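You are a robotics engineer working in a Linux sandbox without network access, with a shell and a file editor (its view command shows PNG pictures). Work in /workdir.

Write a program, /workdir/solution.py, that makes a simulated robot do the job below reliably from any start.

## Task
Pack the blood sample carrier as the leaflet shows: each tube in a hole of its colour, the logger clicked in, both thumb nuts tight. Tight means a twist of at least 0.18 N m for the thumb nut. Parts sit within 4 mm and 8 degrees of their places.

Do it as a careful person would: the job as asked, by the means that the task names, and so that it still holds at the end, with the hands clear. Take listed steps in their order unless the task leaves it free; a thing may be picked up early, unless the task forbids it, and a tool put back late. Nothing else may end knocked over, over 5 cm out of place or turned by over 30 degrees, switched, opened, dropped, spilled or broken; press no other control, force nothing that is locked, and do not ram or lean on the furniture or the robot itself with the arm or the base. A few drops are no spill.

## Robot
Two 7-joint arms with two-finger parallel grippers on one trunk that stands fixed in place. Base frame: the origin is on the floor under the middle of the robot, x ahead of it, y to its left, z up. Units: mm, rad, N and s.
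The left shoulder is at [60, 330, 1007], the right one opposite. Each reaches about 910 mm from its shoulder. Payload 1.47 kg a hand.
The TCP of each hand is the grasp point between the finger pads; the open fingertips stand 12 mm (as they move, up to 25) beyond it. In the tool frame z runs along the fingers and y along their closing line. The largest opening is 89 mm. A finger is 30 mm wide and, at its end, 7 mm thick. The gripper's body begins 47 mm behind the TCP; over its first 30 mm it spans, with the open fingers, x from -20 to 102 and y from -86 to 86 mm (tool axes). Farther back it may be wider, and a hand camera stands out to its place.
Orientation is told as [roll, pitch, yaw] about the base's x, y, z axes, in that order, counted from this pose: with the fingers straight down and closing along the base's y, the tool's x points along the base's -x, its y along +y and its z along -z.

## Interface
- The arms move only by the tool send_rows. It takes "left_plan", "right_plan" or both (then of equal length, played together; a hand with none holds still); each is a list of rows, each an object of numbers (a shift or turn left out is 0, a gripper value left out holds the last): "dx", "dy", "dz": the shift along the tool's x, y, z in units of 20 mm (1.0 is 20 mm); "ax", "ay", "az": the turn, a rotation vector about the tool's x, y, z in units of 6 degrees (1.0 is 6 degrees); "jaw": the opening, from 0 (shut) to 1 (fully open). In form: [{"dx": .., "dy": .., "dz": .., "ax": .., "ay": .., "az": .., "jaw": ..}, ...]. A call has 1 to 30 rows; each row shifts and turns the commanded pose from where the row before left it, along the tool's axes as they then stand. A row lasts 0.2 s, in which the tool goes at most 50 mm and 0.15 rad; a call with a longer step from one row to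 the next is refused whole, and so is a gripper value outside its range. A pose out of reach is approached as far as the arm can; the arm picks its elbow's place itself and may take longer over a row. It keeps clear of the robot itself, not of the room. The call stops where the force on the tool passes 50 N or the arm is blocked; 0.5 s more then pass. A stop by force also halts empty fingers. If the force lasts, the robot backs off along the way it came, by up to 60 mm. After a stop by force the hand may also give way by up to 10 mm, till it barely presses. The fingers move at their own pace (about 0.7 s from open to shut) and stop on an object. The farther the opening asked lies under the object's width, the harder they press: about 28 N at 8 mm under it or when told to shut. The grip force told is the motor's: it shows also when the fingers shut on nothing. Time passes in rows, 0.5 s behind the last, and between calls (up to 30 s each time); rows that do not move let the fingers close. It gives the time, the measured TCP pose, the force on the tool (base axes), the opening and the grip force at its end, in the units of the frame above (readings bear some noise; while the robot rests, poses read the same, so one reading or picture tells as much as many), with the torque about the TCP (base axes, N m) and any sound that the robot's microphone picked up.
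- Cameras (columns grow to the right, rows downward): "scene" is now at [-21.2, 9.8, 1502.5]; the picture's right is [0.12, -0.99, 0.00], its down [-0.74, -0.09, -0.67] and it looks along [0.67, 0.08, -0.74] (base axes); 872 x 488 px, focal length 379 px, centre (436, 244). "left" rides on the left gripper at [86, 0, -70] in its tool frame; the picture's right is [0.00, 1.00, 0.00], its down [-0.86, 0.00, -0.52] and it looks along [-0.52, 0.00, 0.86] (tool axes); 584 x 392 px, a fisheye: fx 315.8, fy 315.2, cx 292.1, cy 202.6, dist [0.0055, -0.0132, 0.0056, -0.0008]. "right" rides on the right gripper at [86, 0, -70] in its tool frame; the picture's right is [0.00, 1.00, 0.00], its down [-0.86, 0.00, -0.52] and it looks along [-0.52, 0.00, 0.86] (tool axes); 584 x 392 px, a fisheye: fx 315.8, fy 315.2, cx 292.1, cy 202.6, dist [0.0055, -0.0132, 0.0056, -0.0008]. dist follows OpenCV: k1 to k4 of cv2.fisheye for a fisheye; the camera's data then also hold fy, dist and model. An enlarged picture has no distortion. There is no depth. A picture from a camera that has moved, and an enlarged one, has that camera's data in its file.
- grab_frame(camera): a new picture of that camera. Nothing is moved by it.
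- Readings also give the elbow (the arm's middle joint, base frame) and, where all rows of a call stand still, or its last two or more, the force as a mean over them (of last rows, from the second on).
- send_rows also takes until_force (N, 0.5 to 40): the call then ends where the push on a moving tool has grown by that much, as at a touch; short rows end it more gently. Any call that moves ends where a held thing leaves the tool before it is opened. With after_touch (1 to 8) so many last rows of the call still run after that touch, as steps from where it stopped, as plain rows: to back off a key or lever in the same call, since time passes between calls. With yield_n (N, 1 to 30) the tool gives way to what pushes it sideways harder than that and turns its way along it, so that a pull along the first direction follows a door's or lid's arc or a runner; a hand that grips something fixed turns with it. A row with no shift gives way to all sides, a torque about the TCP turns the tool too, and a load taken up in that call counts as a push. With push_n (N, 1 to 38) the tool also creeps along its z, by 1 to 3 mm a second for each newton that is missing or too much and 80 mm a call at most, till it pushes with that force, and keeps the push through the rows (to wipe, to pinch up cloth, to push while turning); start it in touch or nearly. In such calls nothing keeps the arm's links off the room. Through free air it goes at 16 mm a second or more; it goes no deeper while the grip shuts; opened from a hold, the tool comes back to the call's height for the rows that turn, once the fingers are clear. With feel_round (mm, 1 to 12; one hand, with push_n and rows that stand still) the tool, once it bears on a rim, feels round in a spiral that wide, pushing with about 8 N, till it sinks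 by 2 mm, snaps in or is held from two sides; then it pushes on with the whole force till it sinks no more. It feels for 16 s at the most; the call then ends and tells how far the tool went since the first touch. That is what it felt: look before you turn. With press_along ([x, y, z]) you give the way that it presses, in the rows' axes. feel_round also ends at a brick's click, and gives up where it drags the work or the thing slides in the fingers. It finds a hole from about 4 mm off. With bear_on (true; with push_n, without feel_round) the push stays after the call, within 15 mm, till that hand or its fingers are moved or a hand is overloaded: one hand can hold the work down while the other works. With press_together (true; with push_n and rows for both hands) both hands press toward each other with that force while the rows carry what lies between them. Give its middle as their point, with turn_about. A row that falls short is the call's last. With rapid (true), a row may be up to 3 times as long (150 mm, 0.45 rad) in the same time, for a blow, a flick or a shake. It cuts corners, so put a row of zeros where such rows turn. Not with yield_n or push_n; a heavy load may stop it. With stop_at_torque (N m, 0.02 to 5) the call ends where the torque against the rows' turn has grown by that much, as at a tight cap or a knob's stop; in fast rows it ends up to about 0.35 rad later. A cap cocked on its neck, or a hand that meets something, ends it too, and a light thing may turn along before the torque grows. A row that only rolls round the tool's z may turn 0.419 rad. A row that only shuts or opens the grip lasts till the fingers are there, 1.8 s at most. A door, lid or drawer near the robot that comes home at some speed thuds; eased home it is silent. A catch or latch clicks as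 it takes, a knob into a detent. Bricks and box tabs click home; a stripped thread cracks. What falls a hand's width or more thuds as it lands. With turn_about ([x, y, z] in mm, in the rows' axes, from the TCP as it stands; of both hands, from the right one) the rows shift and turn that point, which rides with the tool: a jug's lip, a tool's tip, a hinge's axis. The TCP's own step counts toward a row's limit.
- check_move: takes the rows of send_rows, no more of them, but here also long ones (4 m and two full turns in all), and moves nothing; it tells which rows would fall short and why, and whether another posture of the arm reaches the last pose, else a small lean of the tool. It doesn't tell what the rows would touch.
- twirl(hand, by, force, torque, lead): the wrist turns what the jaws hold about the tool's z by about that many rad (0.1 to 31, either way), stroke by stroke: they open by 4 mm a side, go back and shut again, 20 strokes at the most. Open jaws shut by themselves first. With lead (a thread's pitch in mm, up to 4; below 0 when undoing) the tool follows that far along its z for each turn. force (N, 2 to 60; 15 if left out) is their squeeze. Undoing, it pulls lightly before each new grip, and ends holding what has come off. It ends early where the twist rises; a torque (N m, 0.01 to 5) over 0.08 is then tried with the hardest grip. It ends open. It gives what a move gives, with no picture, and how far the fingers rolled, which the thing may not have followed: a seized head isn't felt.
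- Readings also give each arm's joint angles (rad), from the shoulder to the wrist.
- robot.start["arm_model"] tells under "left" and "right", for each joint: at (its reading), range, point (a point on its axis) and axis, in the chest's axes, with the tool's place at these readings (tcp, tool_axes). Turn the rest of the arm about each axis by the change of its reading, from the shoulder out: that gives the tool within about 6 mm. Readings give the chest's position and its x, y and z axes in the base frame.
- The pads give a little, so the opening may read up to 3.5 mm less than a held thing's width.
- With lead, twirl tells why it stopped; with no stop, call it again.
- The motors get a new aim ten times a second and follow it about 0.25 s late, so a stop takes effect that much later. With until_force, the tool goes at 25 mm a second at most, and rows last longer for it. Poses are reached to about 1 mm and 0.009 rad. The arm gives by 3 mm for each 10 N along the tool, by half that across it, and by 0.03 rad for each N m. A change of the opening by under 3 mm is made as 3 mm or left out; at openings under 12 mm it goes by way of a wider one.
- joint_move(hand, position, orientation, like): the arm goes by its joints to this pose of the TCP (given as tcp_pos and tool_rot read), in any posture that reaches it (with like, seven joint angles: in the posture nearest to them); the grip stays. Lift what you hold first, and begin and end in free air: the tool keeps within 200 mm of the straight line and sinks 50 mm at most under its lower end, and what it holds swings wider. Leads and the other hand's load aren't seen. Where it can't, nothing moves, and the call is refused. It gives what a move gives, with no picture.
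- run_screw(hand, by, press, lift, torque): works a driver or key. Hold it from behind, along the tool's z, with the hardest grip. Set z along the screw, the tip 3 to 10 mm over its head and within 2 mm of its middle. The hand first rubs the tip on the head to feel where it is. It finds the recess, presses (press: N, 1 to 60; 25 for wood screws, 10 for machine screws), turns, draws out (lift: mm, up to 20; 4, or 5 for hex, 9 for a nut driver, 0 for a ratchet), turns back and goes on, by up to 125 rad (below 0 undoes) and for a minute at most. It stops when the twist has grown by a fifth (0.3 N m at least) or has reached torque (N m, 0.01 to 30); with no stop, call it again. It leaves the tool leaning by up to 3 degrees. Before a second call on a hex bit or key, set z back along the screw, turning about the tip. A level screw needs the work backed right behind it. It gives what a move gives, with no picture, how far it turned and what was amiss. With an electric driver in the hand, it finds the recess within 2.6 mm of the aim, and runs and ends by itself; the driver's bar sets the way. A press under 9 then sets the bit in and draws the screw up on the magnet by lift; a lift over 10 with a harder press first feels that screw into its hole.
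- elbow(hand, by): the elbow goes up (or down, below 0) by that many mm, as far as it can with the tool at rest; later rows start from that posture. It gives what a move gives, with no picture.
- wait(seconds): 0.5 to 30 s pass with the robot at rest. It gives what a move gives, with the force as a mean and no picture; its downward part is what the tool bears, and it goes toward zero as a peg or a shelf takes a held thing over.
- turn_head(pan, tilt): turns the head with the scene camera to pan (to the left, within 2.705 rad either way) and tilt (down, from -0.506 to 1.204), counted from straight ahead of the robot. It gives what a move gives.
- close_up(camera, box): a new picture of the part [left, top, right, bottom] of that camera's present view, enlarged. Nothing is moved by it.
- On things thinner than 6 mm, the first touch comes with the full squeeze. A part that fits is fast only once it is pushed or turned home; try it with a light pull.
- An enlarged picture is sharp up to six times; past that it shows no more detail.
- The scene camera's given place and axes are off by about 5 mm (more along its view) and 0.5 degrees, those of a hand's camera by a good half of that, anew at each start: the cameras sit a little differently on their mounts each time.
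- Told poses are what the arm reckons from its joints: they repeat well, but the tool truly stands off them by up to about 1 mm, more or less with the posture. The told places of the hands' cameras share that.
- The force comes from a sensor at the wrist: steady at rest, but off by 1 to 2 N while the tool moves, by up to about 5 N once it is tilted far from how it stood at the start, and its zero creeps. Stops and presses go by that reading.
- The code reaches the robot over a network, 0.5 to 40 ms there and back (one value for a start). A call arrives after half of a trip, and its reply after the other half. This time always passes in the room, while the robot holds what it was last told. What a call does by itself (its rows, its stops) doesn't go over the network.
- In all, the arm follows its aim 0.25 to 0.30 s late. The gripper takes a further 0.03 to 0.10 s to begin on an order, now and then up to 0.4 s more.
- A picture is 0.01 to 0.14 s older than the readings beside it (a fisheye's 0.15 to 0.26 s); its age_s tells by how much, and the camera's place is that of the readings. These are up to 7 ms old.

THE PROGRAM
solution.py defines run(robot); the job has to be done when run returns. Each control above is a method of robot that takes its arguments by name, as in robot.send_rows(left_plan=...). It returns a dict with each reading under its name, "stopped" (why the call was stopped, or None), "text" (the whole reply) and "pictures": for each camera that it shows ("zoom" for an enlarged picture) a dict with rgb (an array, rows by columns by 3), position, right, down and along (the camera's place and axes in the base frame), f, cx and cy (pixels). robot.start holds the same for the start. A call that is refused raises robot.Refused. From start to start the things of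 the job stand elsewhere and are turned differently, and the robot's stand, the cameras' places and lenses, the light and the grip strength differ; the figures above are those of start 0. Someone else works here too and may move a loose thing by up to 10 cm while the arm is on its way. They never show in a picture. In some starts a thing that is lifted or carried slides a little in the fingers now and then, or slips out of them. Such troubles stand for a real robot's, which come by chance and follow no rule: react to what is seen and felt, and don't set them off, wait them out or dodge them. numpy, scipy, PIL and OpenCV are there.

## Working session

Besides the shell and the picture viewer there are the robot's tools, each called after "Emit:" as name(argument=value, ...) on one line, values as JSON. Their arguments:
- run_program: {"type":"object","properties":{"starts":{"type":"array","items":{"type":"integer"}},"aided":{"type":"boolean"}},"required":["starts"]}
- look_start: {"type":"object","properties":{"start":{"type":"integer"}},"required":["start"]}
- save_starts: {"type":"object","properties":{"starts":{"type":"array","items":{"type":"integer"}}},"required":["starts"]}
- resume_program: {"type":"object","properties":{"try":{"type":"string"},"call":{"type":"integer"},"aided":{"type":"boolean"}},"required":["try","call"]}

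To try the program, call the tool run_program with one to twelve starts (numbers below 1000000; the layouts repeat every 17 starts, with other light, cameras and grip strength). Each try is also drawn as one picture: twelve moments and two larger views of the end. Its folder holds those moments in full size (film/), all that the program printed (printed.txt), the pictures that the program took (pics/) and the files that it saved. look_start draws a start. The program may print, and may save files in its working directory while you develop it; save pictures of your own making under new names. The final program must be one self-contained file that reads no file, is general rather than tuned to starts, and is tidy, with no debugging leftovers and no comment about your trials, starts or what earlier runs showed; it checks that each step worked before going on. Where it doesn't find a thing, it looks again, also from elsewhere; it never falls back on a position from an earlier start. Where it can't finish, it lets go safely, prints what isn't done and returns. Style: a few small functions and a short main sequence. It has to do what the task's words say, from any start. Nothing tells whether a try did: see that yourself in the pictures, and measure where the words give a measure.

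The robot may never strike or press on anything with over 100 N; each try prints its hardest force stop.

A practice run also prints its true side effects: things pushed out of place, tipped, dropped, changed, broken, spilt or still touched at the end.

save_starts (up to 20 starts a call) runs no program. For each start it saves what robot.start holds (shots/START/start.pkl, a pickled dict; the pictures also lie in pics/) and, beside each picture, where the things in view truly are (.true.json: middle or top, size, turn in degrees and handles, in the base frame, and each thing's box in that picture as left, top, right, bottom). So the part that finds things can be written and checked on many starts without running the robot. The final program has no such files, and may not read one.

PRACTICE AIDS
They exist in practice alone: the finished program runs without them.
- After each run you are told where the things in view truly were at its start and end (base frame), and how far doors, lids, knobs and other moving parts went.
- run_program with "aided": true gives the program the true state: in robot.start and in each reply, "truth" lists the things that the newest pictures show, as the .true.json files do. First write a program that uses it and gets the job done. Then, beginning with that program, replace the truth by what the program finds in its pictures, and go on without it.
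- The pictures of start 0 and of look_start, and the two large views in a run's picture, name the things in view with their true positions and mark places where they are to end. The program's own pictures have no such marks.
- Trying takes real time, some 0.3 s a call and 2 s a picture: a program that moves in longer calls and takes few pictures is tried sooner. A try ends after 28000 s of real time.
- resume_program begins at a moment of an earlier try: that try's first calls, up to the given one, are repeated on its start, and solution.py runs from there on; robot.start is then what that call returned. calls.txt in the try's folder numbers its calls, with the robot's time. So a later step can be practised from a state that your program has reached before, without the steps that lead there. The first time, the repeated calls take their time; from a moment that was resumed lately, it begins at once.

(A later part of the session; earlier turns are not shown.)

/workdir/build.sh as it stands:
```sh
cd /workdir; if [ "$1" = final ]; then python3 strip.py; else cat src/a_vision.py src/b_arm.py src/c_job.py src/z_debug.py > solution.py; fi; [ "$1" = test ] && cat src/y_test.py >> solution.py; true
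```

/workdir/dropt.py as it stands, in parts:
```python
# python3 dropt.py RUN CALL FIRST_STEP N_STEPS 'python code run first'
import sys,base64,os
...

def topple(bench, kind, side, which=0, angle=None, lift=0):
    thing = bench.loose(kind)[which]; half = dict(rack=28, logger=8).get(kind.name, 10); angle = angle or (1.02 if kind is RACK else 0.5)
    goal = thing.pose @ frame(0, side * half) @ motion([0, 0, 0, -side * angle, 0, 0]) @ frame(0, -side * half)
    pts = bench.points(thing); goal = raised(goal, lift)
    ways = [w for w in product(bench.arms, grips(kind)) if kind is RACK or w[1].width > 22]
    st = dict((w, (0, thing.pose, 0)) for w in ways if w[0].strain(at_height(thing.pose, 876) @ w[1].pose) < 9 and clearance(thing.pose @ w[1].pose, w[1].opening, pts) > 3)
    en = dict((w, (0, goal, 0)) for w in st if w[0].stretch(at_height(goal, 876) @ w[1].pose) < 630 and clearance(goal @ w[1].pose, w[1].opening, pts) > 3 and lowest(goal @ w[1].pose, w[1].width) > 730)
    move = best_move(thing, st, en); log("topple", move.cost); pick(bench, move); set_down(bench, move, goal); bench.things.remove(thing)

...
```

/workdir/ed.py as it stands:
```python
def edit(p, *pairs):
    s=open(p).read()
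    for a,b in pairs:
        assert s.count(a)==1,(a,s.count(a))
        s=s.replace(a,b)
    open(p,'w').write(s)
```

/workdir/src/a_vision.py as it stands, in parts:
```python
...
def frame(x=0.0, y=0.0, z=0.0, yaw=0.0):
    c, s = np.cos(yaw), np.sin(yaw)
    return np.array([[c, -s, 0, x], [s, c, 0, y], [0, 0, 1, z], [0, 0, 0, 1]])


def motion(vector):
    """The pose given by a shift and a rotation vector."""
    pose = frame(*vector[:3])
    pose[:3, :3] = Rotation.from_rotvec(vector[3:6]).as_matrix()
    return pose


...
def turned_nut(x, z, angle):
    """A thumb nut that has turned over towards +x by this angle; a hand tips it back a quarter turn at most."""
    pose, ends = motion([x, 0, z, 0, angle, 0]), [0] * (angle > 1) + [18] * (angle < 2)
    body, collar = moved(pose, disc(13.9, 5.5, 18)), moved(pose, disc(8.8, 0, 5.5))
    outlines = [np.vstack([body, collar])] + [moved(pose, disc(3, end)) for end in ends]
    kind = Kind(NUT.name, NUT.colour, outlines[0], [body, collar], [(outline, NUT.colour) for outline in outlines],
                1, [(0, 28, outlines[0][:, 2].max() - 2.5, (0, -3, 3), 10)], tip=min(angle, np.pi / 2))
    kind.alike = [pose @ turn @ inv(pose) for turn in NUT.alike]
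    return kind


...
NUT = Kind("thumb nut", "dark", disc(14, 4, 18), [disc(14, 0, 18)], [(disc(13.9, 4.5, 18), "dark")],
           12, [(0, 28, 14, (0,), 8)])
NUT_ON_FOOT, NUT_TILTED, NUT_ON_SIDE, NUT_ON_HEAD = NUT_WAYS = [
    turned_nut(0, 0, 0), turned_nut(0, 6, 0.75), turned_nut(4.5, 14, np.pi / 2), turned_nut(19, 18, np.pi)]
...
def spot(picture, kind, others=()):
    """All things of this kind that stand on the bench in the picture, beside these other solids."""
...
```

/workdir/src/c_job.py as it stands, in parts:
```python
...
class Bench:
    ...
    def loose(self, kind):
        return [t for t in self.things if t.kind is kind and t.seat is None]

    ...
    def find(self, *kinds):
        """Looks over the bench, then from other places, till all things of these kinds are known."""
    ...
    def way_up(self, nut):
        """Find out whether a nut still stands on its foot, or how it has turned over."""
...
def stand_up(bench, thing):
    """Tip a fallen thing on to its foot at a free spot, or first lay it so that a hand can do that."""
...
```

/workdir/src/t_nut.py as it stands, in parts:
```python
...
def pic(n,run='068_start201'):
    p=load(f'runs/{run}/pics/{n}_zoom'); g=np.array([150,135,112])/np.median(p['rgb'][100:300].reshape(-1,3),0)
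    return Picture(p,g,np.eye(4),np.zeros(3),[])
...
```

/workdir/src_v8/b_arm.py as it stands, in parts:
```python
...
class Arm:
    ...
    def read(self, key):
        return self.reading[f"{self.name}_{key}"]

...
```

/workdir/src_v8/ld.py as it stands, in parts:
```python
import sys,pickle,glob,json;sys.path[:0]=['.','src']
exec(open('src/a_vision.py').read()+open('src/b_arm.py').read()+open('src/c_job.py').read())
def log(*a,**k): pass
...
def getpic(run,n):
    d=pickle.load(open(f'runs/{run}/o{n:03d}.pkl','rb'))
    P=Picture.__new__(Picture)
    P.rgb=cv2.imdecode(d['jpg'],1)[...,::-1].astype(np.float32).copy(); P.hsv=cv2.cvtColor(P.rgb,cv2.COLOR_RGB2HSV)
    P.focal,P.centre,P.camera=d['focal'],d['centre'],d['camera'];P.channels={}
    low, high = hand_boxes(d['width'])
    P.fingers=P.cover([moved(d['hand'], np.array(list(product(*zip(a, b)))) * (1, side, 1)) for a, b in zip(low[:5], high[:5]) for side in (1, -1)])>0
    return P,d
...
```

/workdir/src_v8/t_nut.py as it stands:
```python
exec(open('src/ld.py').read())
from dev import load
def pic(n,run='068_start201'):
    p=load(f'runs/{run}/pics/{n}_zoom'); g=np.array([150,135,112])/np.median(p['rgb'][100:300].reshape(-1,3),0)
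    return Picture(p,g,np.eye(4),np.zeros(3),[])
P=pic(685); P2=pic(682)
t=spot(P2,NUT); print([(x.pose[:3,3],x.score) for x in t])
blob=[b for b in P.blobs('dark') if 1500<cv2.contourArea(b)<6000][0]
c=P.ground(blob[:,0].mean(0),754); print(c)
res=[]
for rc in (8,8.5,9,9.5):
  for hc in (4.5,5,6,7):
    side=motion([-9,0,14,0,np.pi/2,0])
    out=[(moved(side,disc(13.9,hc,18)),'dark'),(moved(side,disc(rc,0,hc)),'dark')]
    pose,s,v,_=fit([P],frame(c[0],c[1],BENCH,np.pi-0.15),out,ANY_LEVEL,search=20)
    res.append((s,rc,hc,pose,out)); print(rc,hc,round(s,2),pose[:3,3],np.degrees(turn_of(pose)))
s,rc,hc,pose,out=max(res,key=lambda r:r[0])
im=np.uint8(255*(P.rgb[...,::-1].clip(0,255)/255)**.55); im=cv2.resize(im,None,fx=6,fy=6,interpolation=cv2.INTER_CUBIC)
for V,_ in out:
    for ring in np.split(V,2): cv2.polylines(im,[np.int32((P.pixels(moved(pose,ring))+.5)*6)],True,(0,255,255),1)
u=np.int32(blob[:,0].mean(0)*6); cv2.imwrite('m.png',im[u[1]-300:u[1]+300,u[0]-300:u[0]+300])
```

```bash
cd /workdir && cat > src/t_nut2.py <<'E'
exec(open('src/t_nut.py').read().split('for n in')[0])
for n in (729,732,715,721,725):
    P=pic(n)
    print(n,[(k,round(float(t.score),2),t.pose[:2,3].round()) for k,kind in enumerate(NUT_WAYS) for t in spot(P,kind)])
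# upright nuts from earlier runs
import re
for run in sorted(glob.glob('runs/06[67]_*')):
    for l in open(run+'/log.txt'):
        m=re.match(r'  at thumb nut \S+ <(\S+) (\S+) .*#(\d+)',l)
        if m:
            P,d=getpic(run[5:],int(m[3])); xy=np.array([float(m[1]),float(m[2])])
            ray=P.camera[:3,3]-(*xy,750); sc=[max([t.score for t in spot(P,kind) if norm((t.pose@kind.centre)[:2,3]-xy)<20],default=0) for kind in NUT_WAYS]
            if np.argmax(sc) or sc[0]-max(sc[1:])<0.12: print(run[5:],m[3],'angle',np.degrees(np.arccos(ray[2]/norm(ray))).round(),'dist',norm(ray).round(),np.array(sc),'BAD' if np.argmax(sc) else '')
E
python3 src/t_nut2.py 2>&1 | tail -50
```

```text
729 [(0, 0.87, array([ 539., -224.])), (1, 0.74, array([ 543., -231.])), (2, 0.54, array([ 525., -230.])), (3, 0.85, array([ 519., -223.]))]
732 [(0, 0.47, array([ 539., -224.])), (1, 0.57, array([ 536., -216.])), (2, 0.5, array([ 527., -217.])), (3, 0.87, array([ 520., -230.]))]
715 []
721 [(0, 0.92, array([ 540., -225.])), (1, 0.81, array([ 538., -219.])), (2, 0.64, array([ 546., -242.])), (3, 0.96, array([ 520., -223.]))]
725 [(0, 0.96, array([ 541., -222.])), (1, 0.84, array([ 545., -229.])), (2, 0.65, array([ 524., -223.])), (2, 0.41, array([626.,  89.])), (3, 0.97, array([ 520., -222.]))]
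066_start168 64 angle 11.0 dist 269.0 [0.86 0.76 0.41 0.83] 
066_start169 73 angle 13.0 dist 260.0 [0.88 0.73 0.46 0.87] 
066_start171 62 angle 8.0 dist 271.0 [0.89 0.75 0.38 0.85] 
066_start171 66 angle 6.0 dist 269.0 [0.89 0.77 0.   0.86] 
066_start172 66 angle 8.0 dist 269.0 [0.94 0.81 0.42 0.9 ] 
066_start173 72 angle 11.0 dist 268.0 [0.9  0.81 0.43 0.86] 
066_start173 76 angle 8.0 dist 268.0 [0.82 0.76 0.35 0.78] 
066_start174 68 angle 10.0 dist 267.0 [0.77 0.7  0.38 0.73] 
066_start176 78 angle 9.0 dist 269.0 [0.87 0.82 0.44 0.82] 
066_start177 62 angle 14.0 dist 265.0 [0.92 0.78 0.46 0.86] 
066_start179 62 angle 12.0 dist 261.0 [0.83 0.75 0.4  0.78] 
067_start180 66 angle 11.0 dist 267.0 [0.92 0.79 0.45 0.89] 
067_start180 70 angle 9.0 dist 271.0 [0.83 0.8  0.39 0.8 ] 
067_start181 70 angle 18.0 dist 253.0 [0.9  0.75 0.45 0.78] 
067_start181 74 angle 6.0 dist 271.0 [0.84 0.75 0.35 0.8 ] 
067_start182 62 angle 13.0 dist 263.0 [0.83 0.72 0.39 0.78] 
067_start182 66 angle 8.0 dist 270.0 [0.87 0.77 0.   0.79] 
067_start183 66 angle 16.0 dist 262.0 [0.94 0.81 0.47 0.86] 
067_start184 9 angle 9.0 dist 254.0 [0.87 0.79 0.39 0.8 ] 
067_start184 10 angle 13.0 dist 168.0 [0 0 0 0] 
067_start184 80 angle 8.0 dist 265.0 [0.84 0.81 0.38 0.81] 
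067_start185 64 angle 11.0 dist 262.0 [0.86 0.8  0.4  0.78] 
067_start186 62 angle 16.0 dist 252.0 [0.94 0.76 0.46 0.86] 
067_start186 66 angle 13.0 dist 268.0 [0.89 0.74 0.47 0.82] 
067_start186 67 angle 21.0 dist 173.0 [0 0 0 0] 
067_start186 74 angle 13.0 dist 268.0 [0.84 0.75 0.47 0.85] BAD
067_start187 64 angle 16.0 dist 262.0 [0.92 0.77 0.5  0.87] 
067_start187 68 angle 12.0 dist 263.0 [0.95 0.76 0.48 0.86] 
067_start188 62 angle 9.0 dist 272.0 [0.94 0.81 0.41 0.9 ] 
067_start188 66 angle 4.0 dist 276.0 [0.84 0.74 0.   0.81] 
067_start188 75 angle 4.0 dist 275.0 [0.89 0.74 0.   0.85] 
067_start189 62 angle 18.0 dist 256.0 [0.91 0.73 0.52 0.83] 
067_start189 66 angle 8.0 dist 266.0 [0.88 0.76 0.4  0.84] 
067_start190 62 angle 11.0 dist 267.0 [0.9  0.78 0.43 0.79] 
067_start190 66 angle 8.0 dist 270.0 [0.96 0.78 0.43 0.93] 
067_start191 9 angle 12.0 dist 254.0 [0.94 0.77 0.45 0.85] 
067_start191 76 angle 11.0 dist 266.0 [0.9  0.79 0.41 0.8 ] 
```

```bash
cd /workdir && sh build.sh && python3 -c "import ast;ast.parse(open('solution.py').read())"
```

```text
(no output)
```

Emit:
run_program(starts=[201,195,186])

```text
start 201: the program ran to its end; ended at 1106 s after 702 calls; force stops 0; side effects: none; picture: runs/069_start201/film.png
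truly, at the start (base frame, mm): sample carrier middle [675.0, 87.0, 803.0], turned -92.0 degrees; white tube rack middle [640.0, 327.0, 761.0], turned 63.0 degrees; carrier lid middle [663.0, -157.0, 796.0], turned -88.0 degrees; purple sample tube middle [741.0, 307.0, 788.0], turned -92.0 degrees; purple sample tube middle [777.0, 265.0, 788.0], turned -92.0 degrees; red sample tube middle [744.0, 387.0, 788.0], turned -42.0 degrees; red sample tube middle [780.0, 345.0, 788.0], turned -42.0 degrees; yellow sample tube middle [739.0, 267.0, 788.0], turned -117.0 degrees; yellow sample tube middle [782.0, 385.0, 788.0], turned -117.0 degrees; green sample tube middle [742.0, 347.0, 788.0], turned -67.0 degrees; green sample tube middle [779.0, 305.0, 788.0], turned -67.0 degrees; cool pack middle [549.0, -16.0, 784.0], turned -153.0 degrees; cool pack middle [547.0, -123.0, 784.0], turned 106.0 degrees; temperature logger middle [525.0, 61.0, 782.0], turned -111.0 degrees; thumb nut middle [781.0, 113.0, 749.0], turned -143.0 degrees; thumb nut middle [607.0, -311.0, 749.0], turned 23.0 degrees
truly, at the end (base frame, mm): sample carrier middle [674.0, 88.0, 803.0], turned -92.0 degrees; white tube rack middle [652.0, 88.0, 773.0], turned -92.0 degrees; carrier lid middle [675.0, 88.0, 822.0], turned -92.0 degrees; purple sample tube middle [668.0, 135.0, 802.0], turned -62.0 degrees; purple sample tube middle [639.0, 136.0, 802.0], turned -95.0 degrees; red sample tube middle [667.0, 103.0, 802.0], turned -134.0 degrees; red sample tube middle [638.0, 104.0, 802.0], turned -49.0 degrees; yellow sample tube middle [666.0, 71.0, 802.0], turned 154.0 degrees; yellow sample tube middle [638.0, 72.0, 802.0], turned -112.0 degrees; green sample tube middle [665.0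, 40.0, 802.0], turned -157.0 degrees; green sample tube middle [636.0, 40.0, 802.0], turned -68.0 degrees; cool pack middle [711.0, 139.0, 796.0], turned -92.0 degrees; cool pack middle [707.0, 33.0, 796.0], turned 88.0 degrees; temperature logger middle [708.0, 86.0, 794.0], turned -92.0 degrees; thumb nut middle [678.0, 182.0, 860.0], turned 123.0 degrees; thumb nut middle [671.0, -6.0, 860.0], turned 23.0 degrees
The carrier is packed.

start 195: the program ran to its end; ended at 1124 s after 701 calls; force stops 0; side effects: none; picture: runs/069_start195/film.png
truly, at the start (base frame, mm): sample carrier middle [612.0, -96.0, 803.0], turned -91.0 degrees; white tube rack middle [732.0, 84.0, 761.0], turned -174.0 degrees; carrier lid middle [775.0, -351.0, 796.0], turned 0.0 degrees; purple sample tube middle [649.0, 207.0, 788.0], turned -97.0 degrees; purple sample tube middle [682.0, 162.0, 788.0], turned -97.0 degrees; red sample tube middle [658.0, 286.0, 788.0], turned -47.0 degrees; red sample tube middle [691.0, 242.0, 788.0], turned -47.0 degrees; yellow sample tube middle [644.0, 167.0, 788.0], turned -122.0 degrees; yellow sample tube middle [696.0, 281.0, 788.0], turned -122.0 degrees; green sample tube middle [653.0, 246.0, 788.0], turned -72.0 degrees; green sample tube middle [686.0, 202.0, 788.0], turned -72.0 degrees; cool pack middle [516.0, -277.0, 784.0], turned -100.0 degrees; cool pack middle [581.0, -359.0, 784.0], turned 64.0 degrees; temperature logger middle [575.0, 131.0, 782.0], turned -81.0 degrees; thumb nut middle [713.0, -160.0, 749.0], turned 155.0 degrees; thumb nut middle [798.0, 233.0, 749.0], turned -90.0 degrees
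truly, at the end (base frame, mm): sample carrier middle [611.0, -95.0, 803.0], turned -91.0 degrees; white tube rack middle [589.0, -95.0, 773.0], turned -91.0 degrees; carrier lid middle [612.0, -95.0, 822.0], turned 89.0 degrees; purple sample tube middle [603.0, -47.0, 802.0], turned -156.0 degrees; purple sample tube middle [575.0, -47.0, 802.0], turned -99.0 degrees; red sample tube middle [603.0, -80.0, 802.0], turned -136.0 degrees; red sample tube middle [574.0, -79.0, 802.0], turned -45.0 degrees; yellow sample tube middle [574.0, -111.0, 802.0], turned -89.0 degrees; yellow sample tube middle [603.0, -111.0, 802.0], turned 148.0 degrees; green sample tube middle [603.0, -143.0, 802.0], turned -162.0 degrees; green sample tube middle [574.0, -143.0, 802.0], turned -66.0 degrees; cool pack middle [646.0, -43.0, 796.0], turned -91.0 degrees; cool pack middle [645.0, -148.0, 796.0], turned 89.0 degrees; temperature logger middle [645.0, -96.0, 794.0], turned -90.0 degrees; thumb nut middle [610.0, -189.0, 860.0], turned -148.0 degrees; thumb nut middle [612.0, -1.0, 860.0], turned -148.0 degrees
The carrier is packed.

start 186: the program ran to its end; ended at 1101 s after 716 calls; force stops 0; side effects: none; picture: runs/069_start186/film.png
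truly, at the start (base frame, mm): sample carrier middle [725.0, 94.0, 803.0], turned -99.0 degrees; white tube rack middle [564.0, 338.0, 761.0], turned 72.0 degrees; carrier lid middle [757.0, -190.0, 796.0], turned 89.0 degrees; purple sample tube middle [695.0, 312.0, 788.0], turned -97.0 degrees; purple sample tube middle [728.0, 268.0, 788.0], turned -97.0 degrees; red sample tube middle [705.0, 392.0, 788.0], turned -47.0 degrees; red sample tube middle [738.0, 348.0, 788.0], turned -47.0 degrees; yellow sample tube middle [691.0, 273.0, 788.0], turned -122.0 degrees; yellow sample tube middle [742.0, 387.0, 788.0], turned -122.0 degrees; green sample tube middle [700.0, 352.0, 788.0], turned -72.0 degrees; green sample tube middle [733.0, 308.0, 788.0], turned -72.0 degrees; cool pack middle [562.0, -13.0, 784.0], turned -15.0 degrees; cool pack middle [655.0, -86.0, 784.0], turned 119.0 degrees; temperature logger middle [579.0, 186.0, 782.0], turned -83.0 degrees; thumb nut middle [548.0, 113.0, 749.0], turned -22.0 degrees; thumb nut middle [570.0, -306.0, 749.0], turned 85.0 degrees
truly, at the end (base frame, mm): sample carrier middle [723.0, 94.0, 803.0], turned -100.0 degrees; white tube rack middle [701.0, 98.0, 773.0], turned -100.0 degrees; carrier lid middle [723.0, 94.0, 822.0], turned 80.0 degrees; purple sample tube middle [695.0, 148.0, 802.0], turned -108.0 degrees; purple sample tube middle [723.0, 144.0, 802.0], turned -75.0 degrees; red sample tube middle [717.0, 111.0, 802.0], turned -58.0 degrees; red sample tube middle [690.0, 116.0, 802.0], turned -53.0 degrees; yellow sample tube middle [684.0, 84.0, 802.0], turned -130.0 degrees; yellow sample tube middle [712.0, 80.0, 802.0], turned -129.0 degrees; green sample tube middle [706.0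, 48.0, 802.0], turned -74.0 degrees; green sample tube middle [679.0, 53.0, 802.0], turned -77.0 degrees; cool pack middle [765.0, 141.0, 796.0], turned 80.0 degrees; cool pack middle [747.0, 36.0, 796.0], turned 81.0 degrees; temperature logger middle [756.0, 88.0, 794.0], turned -100.0 degrees; thumb nut middle [738.0, 186.0, 860.0], turned -30.0 degrees; thumb nut middle [707.0, 1.0, 860.0], turned 78.0 degrees
The carrier is packed.
```

```bash
cd /workdir && grep "#####" runs/069_start201/log.txt | tail -5; grep "#####" runs/069_start195/log.txt | tail -5; grep "#####" runs/069_start186/log.txt | tail -5
python3 - <<'E'
from ed import edit
edit('dropt.py', ("def topple(", """def upset(bench, which, head):
    nut = bench.loose(NUT)[which]; nut.kind = NUT_ON_HEAD; nut.pose = nut.pose @ frame(-19)
    stand_up(bench, nut)
    if head:
        nut = min(bench.find(NUT), key=lambda t: t.faced); bench.way_up(nut); assert nut.kind is NUT_ON_SIDE
        nut.pose = nut.pose @ nut.kind.centre @ frame(yaw=np.pi) @ inv(nut.kind.centre)
        stand_up(bench, nut)
    log("-------- upset done")

def topple("""))
E
C=$(grep "##### put on a thumb" runs/069_start201/log.txt | head -1 | awk '{print $NF}'); echo $C; python3 dropt.py 069_start201 $C 16 2 'upset(bench, int(bench.loose(NUT)[1].pose[1,3] < 0), True); bench.review(); bench.survey()'
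```

```text
##### put on the lid 470 
##### put on a thumb nut 502 
##### put on a thumb nut 534 
##### tighten a thumb nut 567 
##### tighten a thumb nut 631 
##### put on the lid 472 
##### put on a thumb nut 502 
##### put on a thumb nut 535 
##### tighten a thumb nut 568 
##### tighten a thumb nut 633 
##### put on the lid 450 
##### put on a thumb nut 482 
##### put on a thumb nut 514 
##### tighten a thumb nut 546 
##### tighten a thumb nut 617 
502
```

Emit:
resume_program(try="069_start201", call=502)

```text
start 201: the program ran to its end; ended at 964 s after 222 calls; force stops 0; side effects: none; picture: runs/070_start201/film.png
truly, at the start (base frame, mm): sample carrier middle [675.0, 87.0, 803.0], turned -92.0 degrees; white tube rack middle [640.0, 327.0, 761.0], turned 63.0 degrees; carrier lid middle [663.0, -157.0, 796.0], turned -88.0 degrees; purple sample tube middle [741.0, 307.0, 788.0], turned -92.0 degrees; purple sample tube middle [777.0, 265.0, 788.0], turned -92.0 degrees; red sample tube middle [744.0, 387.0, 788.0], turned -42.0 degrees; red sample tube middle [780.0, 345.0, 788.0], turned -42.0 degrees; yellow sample tube middle [739.0, 267.0, 788.0], turned -117.0 degrees; yellow sample tube middle [782.0, 385.0, 788.0], turned -117.0 degrees; green sample tube middle [742.0, 347.0, 788.0], turned -67.0 degrees; green sample tube middle [779.0, 305.0, 788.0], turned -67.0 degrees; cool pack middle [549.0, -16.0, 784.0], turned -153.0 degrees; cool pack middle [547.0, -123.0, 784.0], turned 106.0 degrees; temperature logger middle [525.0, 61.0, 782.0], turned -111.0 degrees; thumb nut middle [781.0, 113.0, 749.0], turned -143.0 degrees; thumb nut middle [607.0, -311.0, 749.0], turned 23.0 degrees
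truly, at the end (base frame, mm): sample carrier middle [675.0, 87.0, 803.0], turned -92.0 degrees; white tube rack middle [653.0, 88.0, 773.0], turned -92.0 degrees; carrier lid middle [675.0, 88.0, 822.0], turned -91.0 degrees; purple sample tube middle [668.0, 135.0, 802.0], turned -62.0 degrees; purple sample tube middle [640.0, 136.0, 802.0], turned -94.0 degrees; red sample tube middle [667.0, 103.0, 802.0], turned -134.0 degrees; red sample tube middle [638.0, 104.0, 802.0], turned -49.0 degrees; yellow sample tube middle [667.0, 71.0, 802.0], turned 155.0 degrees; yellow sample tube middle [638.0, 71.0, 802.0], turned -112.0 degrees; green sample tube middle [666.0, 40.0, 802.0], turned -156.0 degrees; green sample tube middle [637.0, 40.0, 802.0], turned -68.0 degrees; cool pack middle [711.0, 139.0, 796.0], turned -91.0 degrees; cool pack middle [708.0, 33.0, 796.0], turned 88.0 degrees; temperature logger middle [709.0, 86.0, 794.0], turned -91.0 degrees; thumb nut middle [678.0, 181.0, 866.0], turned 158.0 degrees; thumb nut middle [672.0, -6.0, 866.0], turned -49.0 degrees
```

```bash
cd /workdir && R=runs/070_start201; grep -v "survey #" $R/log.txt | cut -c1-170; python3 - <<'E'
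import re,cv2,numpy as np
R='/workdir/runs/070_start201/'
L=open(R+'log.txt').read().split('\n'); ims=[]; grp=[]
for l in L:
    if l.startswith('way'): grp.append((float(l.split()[2]),int(l.split('#')[1])))
    elif grp:
        n=max(grp)[1]; grp=[]; im=cv2.imread(R+f'o{n:03d}.jpg'); y,x=np.nonzero((im[...,0]<90)&(im[...,1]>200)&(im[...,2]>200)); x,y=int(np.median(x)),int(np.median(y))
        c=cv2.resize(np.uint8(255*(im[y-50:y+50,x-50:x+50]/255.)**.6),(300,300),interpolation=cv2.INTER_CUBIC); cv2.putText(c,str(n),(5,20),0,.7,(0,0,255),2); ims.append(c)
cv2.imwrite('/workdir/m.png',np.hstack(ims))
E
```

```text
recover <600.0 -280.0 778.0|35.2 84.9 -35.2> <600.0 -280.0 778.0|35.2 84.9 -35.2> 
== thumb nut right 5.24 width 28 lean 55.00 drop 0 [0.5 0.8 0.2 1.2 -0.6 0.9 1.0] 
  at thumb nut 0.71 <598.1 -327.6 740.0|0.0 0.0 66.1> #1
  at thumb nut 0.49 <600.5 -328.7 740.0|0.0 -0.0 72.4> #2
  gripped 27.10 24.50 <-0.1 0.1 -0.3|0.1 -0.2 0.0> 
    gap [0.4 0.1 -1.3] [-0.001 -0.003 0.001] [0.6, 0.2, 3.8] 
    gap [0.4 0.1 -1.3] [-0.001 -0.003 0.001] [0.6, 0.2, 3.8] 
found thumb nut 1.57 0.75 <600.3 -273.7 740.0|-0.0 -0.0 -41.3> 
unfold [-1.5 -0.4 1.5 1.5 0.4 1.3 0.1] 
way 0 0.43 <612.6 -285.8 740.0|-0.0 0.0 -49.6> #7
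way 1 0.44 <608.7 -291.6 740.0|0.0 -0.0 78.0> #8
way 2 0.70 <600.1 -273.5 740.0|-0.0 -0.0 -44.1> #9
way 3 0.43 <625.4 -276.3 740.0|-0.0 0.0 -141.2> #10
recover <580.2 -299.8 740.0|-100.8 -41.8 -100.8> <580.2 -299.8 740.0|-100.8 -41.8 -100.8> 
== thumb nut right 5.07 width 28 lean 55.00 drop 0 [0.1 0.6 0.2 1.1 -0.3 1.7 -0.6] 
  at thumb nut 0.65 <620.5 -293.3 740.0|0.0 -0.0 133.6> #11
  at thumb nut 0.53 <621.5 -292.9 740.0|0.0 -0.0 135.4> #12
  gripped 28.10 25.00 <0.1 0.3 -0.2|0.2 -0.0 -0.2> 
    gap [-0.2 -0.4 -1.3] [-0.001 0.002 0.002] [-0.5, -0.1, 0.9] 
    gap [-0.2 -0.4 -1.3] [-0.001 0.002 0.002] [-0.5, -0.1, 0.9] 
-------- upset done 
review 0.85 <675.2 89.1 765.6|-0.0 -0.0 -91.0> <675.3 88.0 766.0|-0.0 -0.0 -91.3> #13
review 0.89 <674.3 88.4 765.3|-0.0 -0.0 -91.0> <675.3 88.0 766.0|-0.0 -0.0 -91.3> #14
found thumb nut 0 0.93 <591.1 -288.1 740.0|-0.0 -0.0 -0.9> 
##### put on a thumb nut 602 
way 0 0.83 <591.5 -286.0 740.0|-0.0 0.0 -1.1> #19
way 1 0.85 <590.4 -292.7 740.0|-0.0 -0.0 81.9> #20
way 2 0.61 <596.9 -269.3 740.0|0.0 0.0 -108.0> #21
way 3 0.90 <580.6 -304.3 740.0|-0.0 -0.0 55.2> #22
recover <600.0 -300.0 778.0|35.2 84.9 -35.2> <600.0 -300.0 778.0|35.2 84.9 -35.2> 
== thumb nut right 5.10 width 28 lean 55.00 drop 0 [-0.3 0.0 -0.0 1.7 0.1 1.2 -0.4] 
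  at thumb nut 0.74 <579.1 -304.7 740.0|-0.0 0.0 56.0> #23
  at thumb nut 0.80 <580.2 -305.2 740.0|-0.0 0.0 59.9> #24
  gripped 27.60 25.10 <0.0 -0.6 0.1|-0.1 -0.2 -0.0> 
    gap [0.3 -0.4 -1.7] [-0.003 0.001 0.002] [-0.3, -0.1, 0.5] 
    gap [0.3 -0.4 -1.7] [-0.003 0.001 0.002] [-0.3, -0.1, 0.5] 
found thumb nut 0 0.92 <622.5 -319.3 740.0|-0.0 -0.0 -2.3> 
way 0 0.91 <623.2 -318.2 740.0|0.0 -0.0 53.9> #29
way 1 0.73 <623.2 -325.0 740.0|-0.0 0.0 88.9> #30
way 2 0.57 <625.1 -300.2 740.0|0.0 0.0 -96.3> #31
way 3 0.77 <605.5 -327.3 740.0|0.0 -0.0 20.5> #32
== thumb nut left 2.32 width 28 lean 25.00 drop 0 [0.2 0.9 0.5 1.3 0.6 0.7 -1.5] 
  at thumb nut 1.00 <559.7 138.9 740.0|0.0 -0.0 0.0> #33
  at thumb nut 0.92 <559.7 139.4 740.0|0.0 -0.0 0.0> #34
  gripped 27.60 25.70 <0.3 -0.1 -0.2|0.0 0.3 -0.1> 
  held 0.98 <-0.0 0.2 -0.1|-0.0 0.0 -0.0> carrier 0.35 <674.4 92.3 740.0|-0.0 -0.0 -91.1> #35
    gap [0.8 -0.4 4.4] [0.001 0.002 0.000] [1.8, -0.4, -0.3] 
    gap [0.6 -0.4 -0.2] [-0.000 -0.000 0.000] [0.4, 0.5, 3.7] 
    gap [0.6 -0.4 -0.2] [-0.000 -0.000 0.000] [0.4, 0.5, 3.7] 
  placed 0.98 <0.1 1.0 0.5|-0.1 0.0 0.4> rival 0.98 <0.1 1.0 1.4|-1.9 0.1 0.1> 1.00 #36
##### put on a thumb nut 689 
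== thumb nut right 1.41 width 28 lean 10.00 drop 0 [-0.2 0.1 -0.2 1.7 0.1 1.3 -0.4] 
  at thumb nut 0.94 <621.9 -318.9 740.0|0.0 -0.0 -6.1> #37
  at thumb nut 0.98 <621.8 -318.8 740.0|0.0 -0.0 -6.1> #38
  gripped 27.60 23.70 <0.6 1.1 -0.7|0.1 0.0 -0.1> 
  held 0.98 <-0.8 -0.9 1.7|0.1 0.0 0.0> carrier 0.91 <674.3 88.2 740.0|-0.0 -0.0 -91.3> #39
    gap [-0.0 0.2 7.6] [0.001 0.001 -0.002] [-1.7, -0.6, 2.9] 
    gap [0.0 0.6 6.8] [-0.000 0.002 -0.002] [-0.7, -0.3, 0.7] 
   >> 954.70 ['the right tool went since the first touch: [-1.6, -1.0, -7.6]', 'stopped in row 3 (right hand): it sank and bears again, or is held from two sides; the com
    gap [-1.8 -0.0 -0.8] [0.007 0.004 -0.000] [-0.2, 0.4, 0.2] 
  placed 0.92 <0.1 -1.7 -0.6|0.1 -0.1 -0.3> rival 0.89 <0.1 -1.4 -0.8|2.2 0.6 -1.5> 1.00 #40
```

View /workdir/m.png

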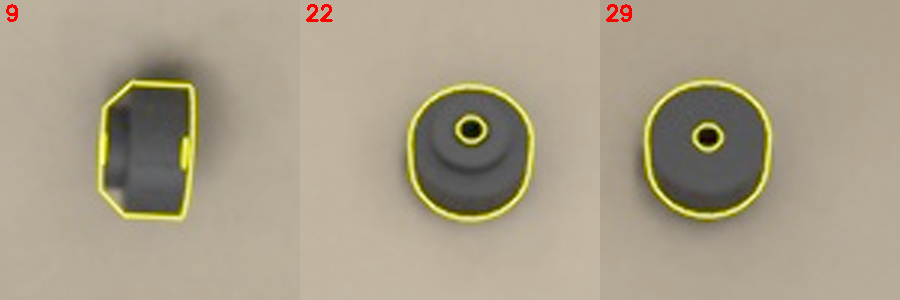

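```bash
cd /workdir && python3 - <<'E'
from ed import edit
edit('src/a_vision.py',
("""    pose, ends = motion([x, 0, z, 0, angle, 0]), [0] * (angle > 1) + [18] * (angle < 2)
""", """    pose = motion([x, 0, z, 0, angle, 0])
    ends = (18 * (angle < 1), 18 * (angle < 2))     # the bore's mouths that may show; a single one counts twice
"""))
E
cat > src/t_nut3.py <<'E'
exec(open('src/t_nut.py').read().split('for n in')[0])
def sc(P): return np.array([max([t.score for t in spot(P,kind) if t.pose[1,3]<-200],default=0) for kind in NUT_WAYS])
for n in (7,19,29): print(n,sc(getpic('070_start201',n)[0]))
for n in (635,639,682,685,673,678,729,732,721,725): print(n,sc(pic(n)))
E
python3 src/t_nut3.py
C=$(grep "##### put on a thumb" runs/069_start195/log.txt | head -1 | awk '{print $NF}'); python3 dropt.py 069_start195 $C 16 2 'upset(bench, 0, False); fumble(bench, NUT, (0, -0.6, 0), 25, 0); bench.review(); bench.survey()'; echo $C
```

```text
7 [0.42 0.45 0.67 0.4 ]
19 [0.77 0.75 0.62 0.91]
29 [0.89 0.64 0.54 0.72]
635 [0.85 0.62 0.44 0.64]
639 [0.91 0.55 0.47 0.  ]
682 [0.45 0.57 0.72 0.  ]
685 [0.   0.53 0.69 0.  ]
673 [0.   0.54 0.64 0.  ]
678 [0.   0.57 0.73 0.  ]
729 [0.82 0.67 0.54 0.85]
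732 [0.46 0.5  0.5  0.83]
721 [0.89 0.72 0.64 0.96]
725 [0.96 0.76 0.65 0.97]
502
```

Emit:
resume_program(try="069_start195", call=502)

```text
start 195: the program ran to its end; ended at 947 s after 192 calls; force stops 0; side effects: none; picture: runs/071_start195/film.png
truly, at the start (base frame, mm): sample carrier middle [612.0, -96.0, 803.0], turned -91.0 degrees; white tube rack middle [732.0, 84.0, 761.0], turned -174.0 degrees; carrier lid middle [775.0, -351.0, 796.0], turned 0.0 degrees; purple sample tube middle [649.0, 207.0, 788.0], turned -97.0 degrees; purple sample tube middle [682.0, 162.0, 788.0], turned -97.0 degrees; red sample tube middle [658.0, 286.0, 788.0], turned -47.0 degrees; red sample tube middle [691.0, 242.0, 788.0], turned -47.0 degrees; yellow sample tube middle [644.0, 167.0, 788.0], turned -122.0 degrees; yellow sample tube middle [696.0, 281.0, 788.0], turned -122.0 degrees; green sample tube middle [653.0, 246.0, 788.0], turned -72.0 degrees; green sample tube middle [686.0, 202.0, 788.0], turned -72.0 degrees; cool pack middle [516.0, -277.0, 784.0], turned -100.0 degrees; cool pack middle [581.0, -359.0, 784.0], turned 64.0 degrees; temperature logger middle [575.0, 131.0, 782.0], turned -81.0 degrees; thumb nut middle [713.0, -160.0, 749.0], turned 155.0 degrees; thumb nut middle [798.0, 233.0, 749.0], turned -90.0 degrees
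truly, at the end (base frame, mm): sample carrier middle [611.0, -90.0, 803.0], turned -91.0 degrees; white tube rack middle [588.0, -90.0, 773.0], turned -91.0 degrees; carrier lid middle [610.0, -91.0, 822.0], turned 89.0 degrees; purple sample tube middle [603.0, -41.0, 802.0], turned -157.0 degrees; purple sample tube middle [575.0, -41.0, 802.0], turned -100.0 degrees; red sample tube middle [603.0, -74.0, 802.0], turned -137.0 degrees; red sample tube middle [574.0, -73.0, 802.0], turned -45.0 degrees; yellow sample tube middle [574.0, -105.0, 802.0], turned -90.0 degrees; yellow sample tube middle [603.0, -106.0, 802.0], turned 147.0 degrees; green sample tube middle [602.0, -138.0, 802.0], turned -162.0 degrees; green sample tube middle [574.0, -138.0, 802.0], turned -67.0 degrees; cool pack middle [647.0, -38.0, 796.0], turned -91.0 degrees; cool pack middle [644.0, -143.0, 796.0], turned 89.0 degrees; temperature logger middle [645.0, -91.0, 794.0], turned -91.0 degrees; thumb nut middle [609.0, -184.0, 866.0], turned -8.0 degrees; thumb nut middle [613.0, 4.0, 866.0], turned -63.0 degrees
```

```bash
cd /workdir && cat > ways.py <<'E'
import re,cv2,numpy as np,sys
R=f'/workdir/runs/{sys.argv[1]}/'
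L=open(R+'log.txt').read().split('\n'); ims=[]; grp=[]
for l in L:
    if l.startswith('way'): grp.append((float(l.split()[2]),int(l.split('#')[1]),l.split()[1]))
    else:
      if grp:
        print('  WAYS',[(g[2],g[0]) for g in grp])
        n=max(grp)[1]; grp=[]; im=cv2.imread(R+f'o{n:03d}.jpg'); y,x=np.nonzero((im[...,0]<90)&(im[...,1]>200)&(im[...,2]>200)); x,y=int(np.median(x)),int(np.median(y))
        c=cv2.resize(np.uint8(255*(im[max(y-50,0):y+50,max(x-50,0):x+50]/255.)**.6),(220,220),interpolation=cv2.INTER_CUBIC); cv2.putText(c,str(n),(5,20),0,.7,(0,0,255),2); ims.append(c)
      if not re.match(r'survey|    gap|  gripped|  stroke',l): print(l[:130])
if ims: cv2.imwrite('/workdir/m.png',np.hstack(ims))
E
python3 ways.py 071_start195
```

```text
recover <555.1 98.4 740.0|0.0 0.0 -15.0> <580.0 100.0 778.0|-100.8 41.8 100.8> 
== thumb nut left 1.39 width 28 lean 20.00 drop 0 [0.2 0.0 -0.5 1.7 0.1 1.2 -0.4] 
  at thumb nut 0.76 <779.0 233.9 740.0|-0.0 0.0 -2.6> #1
  at thumb nut 0.59 <778.9 235.1 740.0|-0.0 0.0 -6.1> #2
-------- upset done 
== thumb nut right 2.33 width 28 lean 15.00 drop 0 [-1.6 0.3 1.5 1.6 -0.3 1.3 -0.1] 
  at thumb nut 0.98 <600.6 -259.7 740.0|0.0 -0.0 -60.0> #3
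  at thumb nut 1.00 <600.4 -259.5 740.0|-0.0 -0.0 -60.0> #4
review 0.80 <611.0 -90.5 764.7|-0.0 -0.0 -91.0> <613.2 -95.5 766.0|-0.0 -0.0 -91.1> #5
review 0.86 <610.7 -90.8 764.8|-0.0 -0.0 -91.0> <613.2 -95.5 766.0|-0.0 -0.0 -91.1> #6
found thumb nut 0 0.91 <606.7 -260.9 740.0|0.0 0.0 1.5> 
##### put on a thumb nut 576 
recover <580.0 100.0 778.0|-100.8 41.8 100.8> <580.0 100.0 778.0|-100.8 41.8 100.8> 
== thumb nut right 5.57 width 28 lean 55.00 drop 0 [-0.4 0.1 0.8 1.5 -0.2 1.2 0.5] 
  at thumb nut 0.98 <556.2 95.7 740.0|0.0 0.0 -7.5> #11
  at thumb nut 0.63 <556.5 96.0 740.0|0.0 0.0 -7.7> #12
found thumb nut 0 0.96 <593.8 84.3 740.0|0.0 -0.0 0.5> 
  WAYS [('0', 0.78), ('1', 0.59), ('2', 0.5), ('3', 0.6), ('0', 0.9), ('1', 0.64), ('2', 0.58), ('3', 0.66)]
== thumb nut left 2.16 width 28 lean 5.00 drop 0 [0.9 0.7 -0.4 1.0 0.1 1.6 -1.1] 
  at thumb nut 1.00 <594.4 84.3 740.0|-0.0 0.0 65.1> #25
  at thumb nut 0.93 <594.2 84.1 740.0|0.0 -0.0 65.1> #26
  held 1.00 <-2.0 0.6 0.3|-0.1 0.5 -0.0> carrier 0.51 <615.4 -89.2 740.0|-0.0 -0.0 -91.2> #27
   >> 897.10 ['the left tool went since the first touch: [0.6, 3.1, -9.0]', 'stopped in row 3 (left hand): it sank and bears again
  placed 0.86 <-2.6 1.1 -0.2|0.1 -0.2 -0.1> rival 0.91 <-1.9 1.4 0.3|1.4 -3.0 -1.4> 1.00 #28
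##### put on a thumb nut 660 
== thumb nut right 2.15 width 28 lean 10.00 drop 0 [-1.1 0.1 0.8 1.7 0.0 1.2 -0.3] 
  at thumb nut 0.93 <606.3 -260.2 740.0|0.0 -0.0 -65.5> #29
  at thumb nut 0.93 <606.5 -260.1 740.0|-0.0 -0.0 -65.5> #30
  held 1.00 <-0.8 -0.0 1.4|0.0 0.9 -0.0> carrier 0.76 <611.8 -89.6 740.0|-0.0 -0.0 -91.0> #31
  placed 0.93 <-0.1 0.2 -1.0|0.1 0.2 0.3> rival 0.40 <-2.1 1.2 -0.2|-1.3 -1.6 -2.8> 1.00 #32
```

View /workdir/m.png

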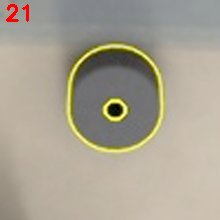

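```bash
cd /workdir && python3 dropt.py 069_start186 482 16 2 'a, b = bench.loose(NUT)
a.kind = turned_nut(13, 0, 0); a.kind.tip = 0.8; a.pose = a.pose @ frame(-13)
while a in bench.things: stand_up(bench, a)
bench.survey()
b.kind = turned_nut(18.5, 0, 0); b.kind.tip = 1.62; b.pose = b.pose @ frame(-18.5)
while b in bench.things: stand_up(bench, b)
log("-------- upset done"); bench.review(); bench.survey()'
```

```text
(no output)
```

Emit:
resume_program(try="069_start186", call=482)

```text
start 186: the program crashed; ended at 676 s after 43 calls; force stops 0; side effects: none; picture: runs/072_start186/film.png
truly, at the start (base frame, mm): sample carrier middle [725.0, 94.0, 803.0], turned -99.0 degrees; white tube rack middle [564.0, 338.0, 761.0], turned 72.0 degrees; carrier lid middle [757.0, -190.0, 796.0], turned 89.0 degrees; purple sample tube middle [695.0, 312.0, 788.0], turned -97.0 degrees; purple sample tube middle [728.0, 268.0, 788.0], turned -97.0 degrees; red sample tube middle [705.0, 392.0, 788.0], turned -47.0 degrees; red sample tube middle [738.0, 348.0, 788.0], turned -47.0 degrees; yellow sample tube middle [691.0, 273.0, 788.0], turned -122.0 degrees; yellow sample tube middle [742.0, 387.0, 788.0], turned -122.0 degrees; green sample tube middle [700.0, 352.0, 788.0], turned -72.0 degrees; green sample tube middle [733.0, 308.0, 788.0], turned -72.0 degrees; cool pack middle [562.0, -13.0, 784.0], turned -15.0 degrees; cool pack middle [655.0, -86.0, 784.0], turned 119.0 degrees; temperature logger middle [579.0, 186.0, 782.0], turned -83.0 degrees; thumb nut middle [548.0, 113.0, 749.0], turned -22.0 degrees; thumb nut middle [570.0, -306.0, 749.0], turned 85.0 degrees
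truly, at the end (base frame, mm): sample carrier middle [725.0, 94.0, 803.0], turned -99.0 degrees; white tube rack middle [703.0, 98.0, 773.0], turned -99.0 degrees; carrier lid middle [725.0, 93.0, 822.0], turned 81.0 degrees; purple sample tube middle [697.0, 148.0, 802.0], turned -107.0 degrees; purple sample tube middle [724.0, 143.0, 802.0], turned -74.0 degrees; red sample tube middle [719.0, 111.0, 802.0], turned -58.0 degrees; red sample tube middle [691.0, 116.0, 802.0], turned -52.0 degrees; yellow sample tube middle [686.0, 84.0, 802.0], turned -129.0 degrees; yellow sample tube middle [714.0, 80.0, 802.0], turned -129.0 degrees; green sample tube middle [709.0, 48.0, 802.0], turned -73.0 degrees; green sample tube middle [681.0, 52.0, 802.0], turned -77.0 degrees; cool pack middle [767.0, 141.0, 796.0], turned 80.0 degrees; cool pack middle [750.0, 36.0, 796.0], turned 81.0 degrees; temperature logger middle [758.0, 88.0, 794.0], turned -99.0 degrees; thumb nut middle [559.0, 157.0, 753.0], turned 25.0 degrees; thumb nut middle [570.0, -306.0, 749.0], turned 85.0 degrees
Traceback (most recent call last):
  File "solution.py", line 1398, in run
    while b in bench.things: stand_up(bench, b)
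                             ~~~~~~~~^^^^^^^^^^
  File "solution.py", line 1032, in stand_up
    raise Trouble(f"no room to stand the {thing.kind.name} up")
<run_path>.Trouble: no room to stand the thumb nut up
```

```bash
cd /workdir && python3 dropt.py 069_start186 482 16 2 'a, b = bench.loose(NUT)
a.kind = turned_nut(13, 0, 0); a.kind.tip = 0.8; a.pose = a.pose @ frame(-13)
while a in bench.things: stand_up(bench, a)
bench.survey()
b.kind = turned_nut(19, 0, 0); b.kind.tip = np.pi / 2; b.pose = b.pose @ frame(-19)
while b in bench.things: stand_up(bench, b)
log("-------- upset done"); bench.review(); bench.survey()'
```

```text
(no output)
```

Emit:
resume_program(try="069_start186", call=482)

```text
start 186: the program ran to its end; ended at 1085 s after 296 calls; force stops 0; side effects: none; picture: runs/073_start186/film.png
truly, at the start (base frame, mm): sample carrier middle [725.0, 94.0, 803.0], turned -99.0 degrees; white tube rack middle [564.0, 338.0, 761.0], turned 72.0 degrees; carrier lid middle [757.0, -190.0, 796.0], turned 89.0 degrees; purple sample tube middle [695.0, 312.0, 788.0], turned -97.0 degrees; purple sample tube middle [728.0, 268.0, 788.0], turned -97.0 degrees; red sample tube middle [705.0, 392.0, 788.0], turned -47.0 degrees; red sample tube middle [738.0, 348.0, 788.0], turned -47.0 degrees; yellow sample tube middle [691.0, 273.0, 788.0], turned -122.0 degrees; yellow sample tube middle [742.0, 387.0, 788.0], turned -122.0 degrees; green sample tube middle [700.0, 352.0, 788.0], turned -72.0 degrees; green sample tube middle [733.0, 308.0, 788.0], turned -72.0 degrees; cool pack middle [562.0, -13.0, 784.0], turned -15.0 degrees; cool pack middle [655.0, -86.0, 784.0], turned 119.0 degrees; temperature logger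 middle [579.0, 186.0, 782.0], turned -83.0 degrees; thumb nut middle [548.0, 113.0, 749.0], turned -22.0 degrees; thumb nut middle [570.0, -306.0, 749.0], turned 85.0 degrees
truly, at the end (base frame, mm): sample carrier middle [725.0, 94.0, 803.0], turned -99.0 degrees; white tube rack middle [703.0, 98.0, 773.0], turned -99.0 degrees; carrier lid middle [725.0, 93.0, 822.0], turned 81.0 degrees; purple sample tube middle [697.0, 148.0, 802.0], turned -107.0 degrees; purple sample tube middle [724.0, 143.0, 802.0], turned -74.0 degrees; red sample tube middle [719.0, 111.0, 802.0], turned -58.0 degrees; red sample tube middle [692.0, 116.0, 802.0], turned -53.0 degrees; yellow sample tube middle [687.0, 84.0, 802.0], turned -129.0 degrees; yellow sample tube middle [715.0, 80.0, 802.0], turned -129.0 degrees; green sample tube middle [709.0, 48.0, 802.0], turned -73.0 degrees; green sample tube middle [681.0, 53.0, 802.0], turned -77.0 degrees; cool pack middle [767.0, 141.0, 796.0], turned 80.0 degrees; cool pack middle [750.0, 36.0, 796.0], turned 81.0 degrees; temperature logger middle [758.0, 88.0, 794.0], turned -99.0 degrees; thumb nut middle [739.0, 187.0, 866.0], turned 51.0 degrees; thumb nut middle [710.0, 1.0, 866.0], turned -4.0 degrees
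```

```bash
cd /workdir && python3 ways.py $(ls runs | tail -1)
```

```text
recover <547.2 147.2 758.7|-18.0 43.4 42.5> <547.2 147.2 758.7|-18.0 43.4 42.5> 
== thumb nut left 1.98 width 28 lean 25.00 drop 0 [-0.8 0.1 0.5 1.7 0.0 1.2 -0.3] 
  at thumb nut 1.00 <535.0 114.2 740.0|-0.0 -0.0 -4.0> #1
  at thumb nut 0.96 <535.0 115.6 740.0|0.0 -0.0 -9.2> #2
found thumb nut 0 0.96 <560.1 158.7 740.0|-0.0 -0.0 1.1> 
recover <580.0 -280.0 778.0|-35.2 84.9 35.2> <580.0 -280.0 778.0|-35.2 84.9 35.2> 
== thumb nut right 5.33 width 28 lean 55.00 drop 0 [0.2 0.1 0.2 1.5 -0.2 1.2 0.4] 
  at thumb nut 1.00 <560.6 -288.1 740.0|0.0 0.0 -62.2> #7
  at thumb nut 0.93 <559.4 -289.6 740.0|0.0 0.0 -58.2> #8
-------- upset done 
review 0.86 <724.5 94.1 765.1|0.0 -0.0 -98.4> <724.3 93.8 766.0|0.0 -0.0 -98.6> #9
review 0.81 <724.6 94.1 765.6|0.0 -0.0 -98.4> <724.3 93.8 766.0|0.0 -0.0 -98.6> #10
found thumb nut 1.57 0.79 <576.9 -282.0 740.0|-0.0 0.0 42.6> 
##### put on a thumb nut 576 
  WAYS [('1', 0.39), ('2', 0.71)]
recover <580.0 -300.0 740.0|0.0 0.0 90.0> <553.9 -307.0 740.0|-110.4 -29.6 -110.4> 
== thumb nut right 1.59 width 28 lean 0.00 drop 0 [-0.4 0.0 0.0 1.7 0.1 1.2 -0.4] 
  at thumb nut 0.89 <577.2 -283.3 740.0|-0.0 0.0 45.6> #17
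  at thumb nut 0.83 <577.2 -283.3 740.0|-0.0 0.0 44.6> #18
recover <553.9 -307.0 740.0|-110.4 -29.6 -110.4> <553.9 -307.0 740.0|-110.4 -29.6 -110.4> 
== thumb nut right 5.79 width 28 lean 55.00 drop 0 [-0.3 0.2 0.4 1.9 -0.1 1.0 -1.4] 
  at thumb nut 0.76 <579.1 -300.0 740.0|-0.0 0.0 90.8> #19
  at thumb nut 0.78 <578.9 -299.9 740.0|-0.0 0.0 90.1> #20
unfold [-1.7 0.4 1.6 1.7 -0.4 1.3 -0.0] 
found thumb nut 0 0.87 <566.9 -299.2 740.0|0.0 0.0 -0.7> 
  WAYS [('0', 0.47), ('1', 0.94), ('2', 0.72), ('3', 0.56)]
recover <540.0 205.8 740.0|16.9 -40.7 42.8> <533.2 204.0 740.0|60.7 -8.0 154.3> 
== thumb nut right 0.92 width 28 lean 10.00 drop 0 [-0.6 0.0 0.3 1.7 0.1 1.2 -0.4] 
  at thumb nut 1.00 <554.8 153.1 740.0|-0.0 0.0 44.6> #29
  at thumb nut 0.91 <555.3 153.3 740.0|-0.0 0.0 45.9> #30
found thumb nut 0 0.89 <537.5 201.8 740.0|0.0 -0.0 0.8> 
  WAYS [('0', 0.92), ('1', 0.65), ('2', 0.58), ('3', 0.75), ('0', 0.94), ('1', 0.64), ('2', 0.6), ('3', 0.76)]
== thumb nut left 1.44 width 28 lean 10.00 drop 0 [0.4 0.2 0.1 1.7 -0.2 1.4 -1.0] 
  at thumb nut 1.00 <537.4 202.4 740.0|-0.0 -0.0 -29.4> #43
  at thumb nut 1.00 <537.2 202.0 740.0|-0.0 -0.0 -29.4> #44
  held 1.00 <-0.6 0.6 0.7|-0.1 0.3 -0.1> carrier 0.81 <720.2 98.4 740.0|0.0 -0.0 -98.5> #45
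  placed 0.97 <0.3 0.1 -0.5|0.0 0.0 0.1> rival 0.95 <0.3 0.5 -0.6|3.0 -0.1 -0.0> 1.00 #46
##### put on a thumb nut 743 
== thumb nut right 1.56 width 28 lean 15.00 drop 0 [-0.0 0.0 -0.3 1.7 0.1 1.2 -0.4] 
  at thumb nut 0.97 <566.6 -299.7 740.0|0.0 -0.0 11.4> #47
  at thumb nut 0.96 <566.5 -299.8 740.0|0.0 -0.0 11.4> #48
  held 1.00 <-0.1 0.0 0.5|-0.0 0.1 0.0> carrier 0.59 <727.5 93.6 740.0|0.0 -0.0 -98.6> #49
   >> 1075.50 ['the right tool went since the first touch: [-1.3, -0.2, -7.8]', 'stopped in row 3 (right hand): it sank and bears 
  placed 0.95 <0.1 -1.2 -0.2|-0.0 -0.1 0.1> rival 0.98 <0.2 -1.4 1.4|-4.6 -2.6 2.5> 1.00 #50
```

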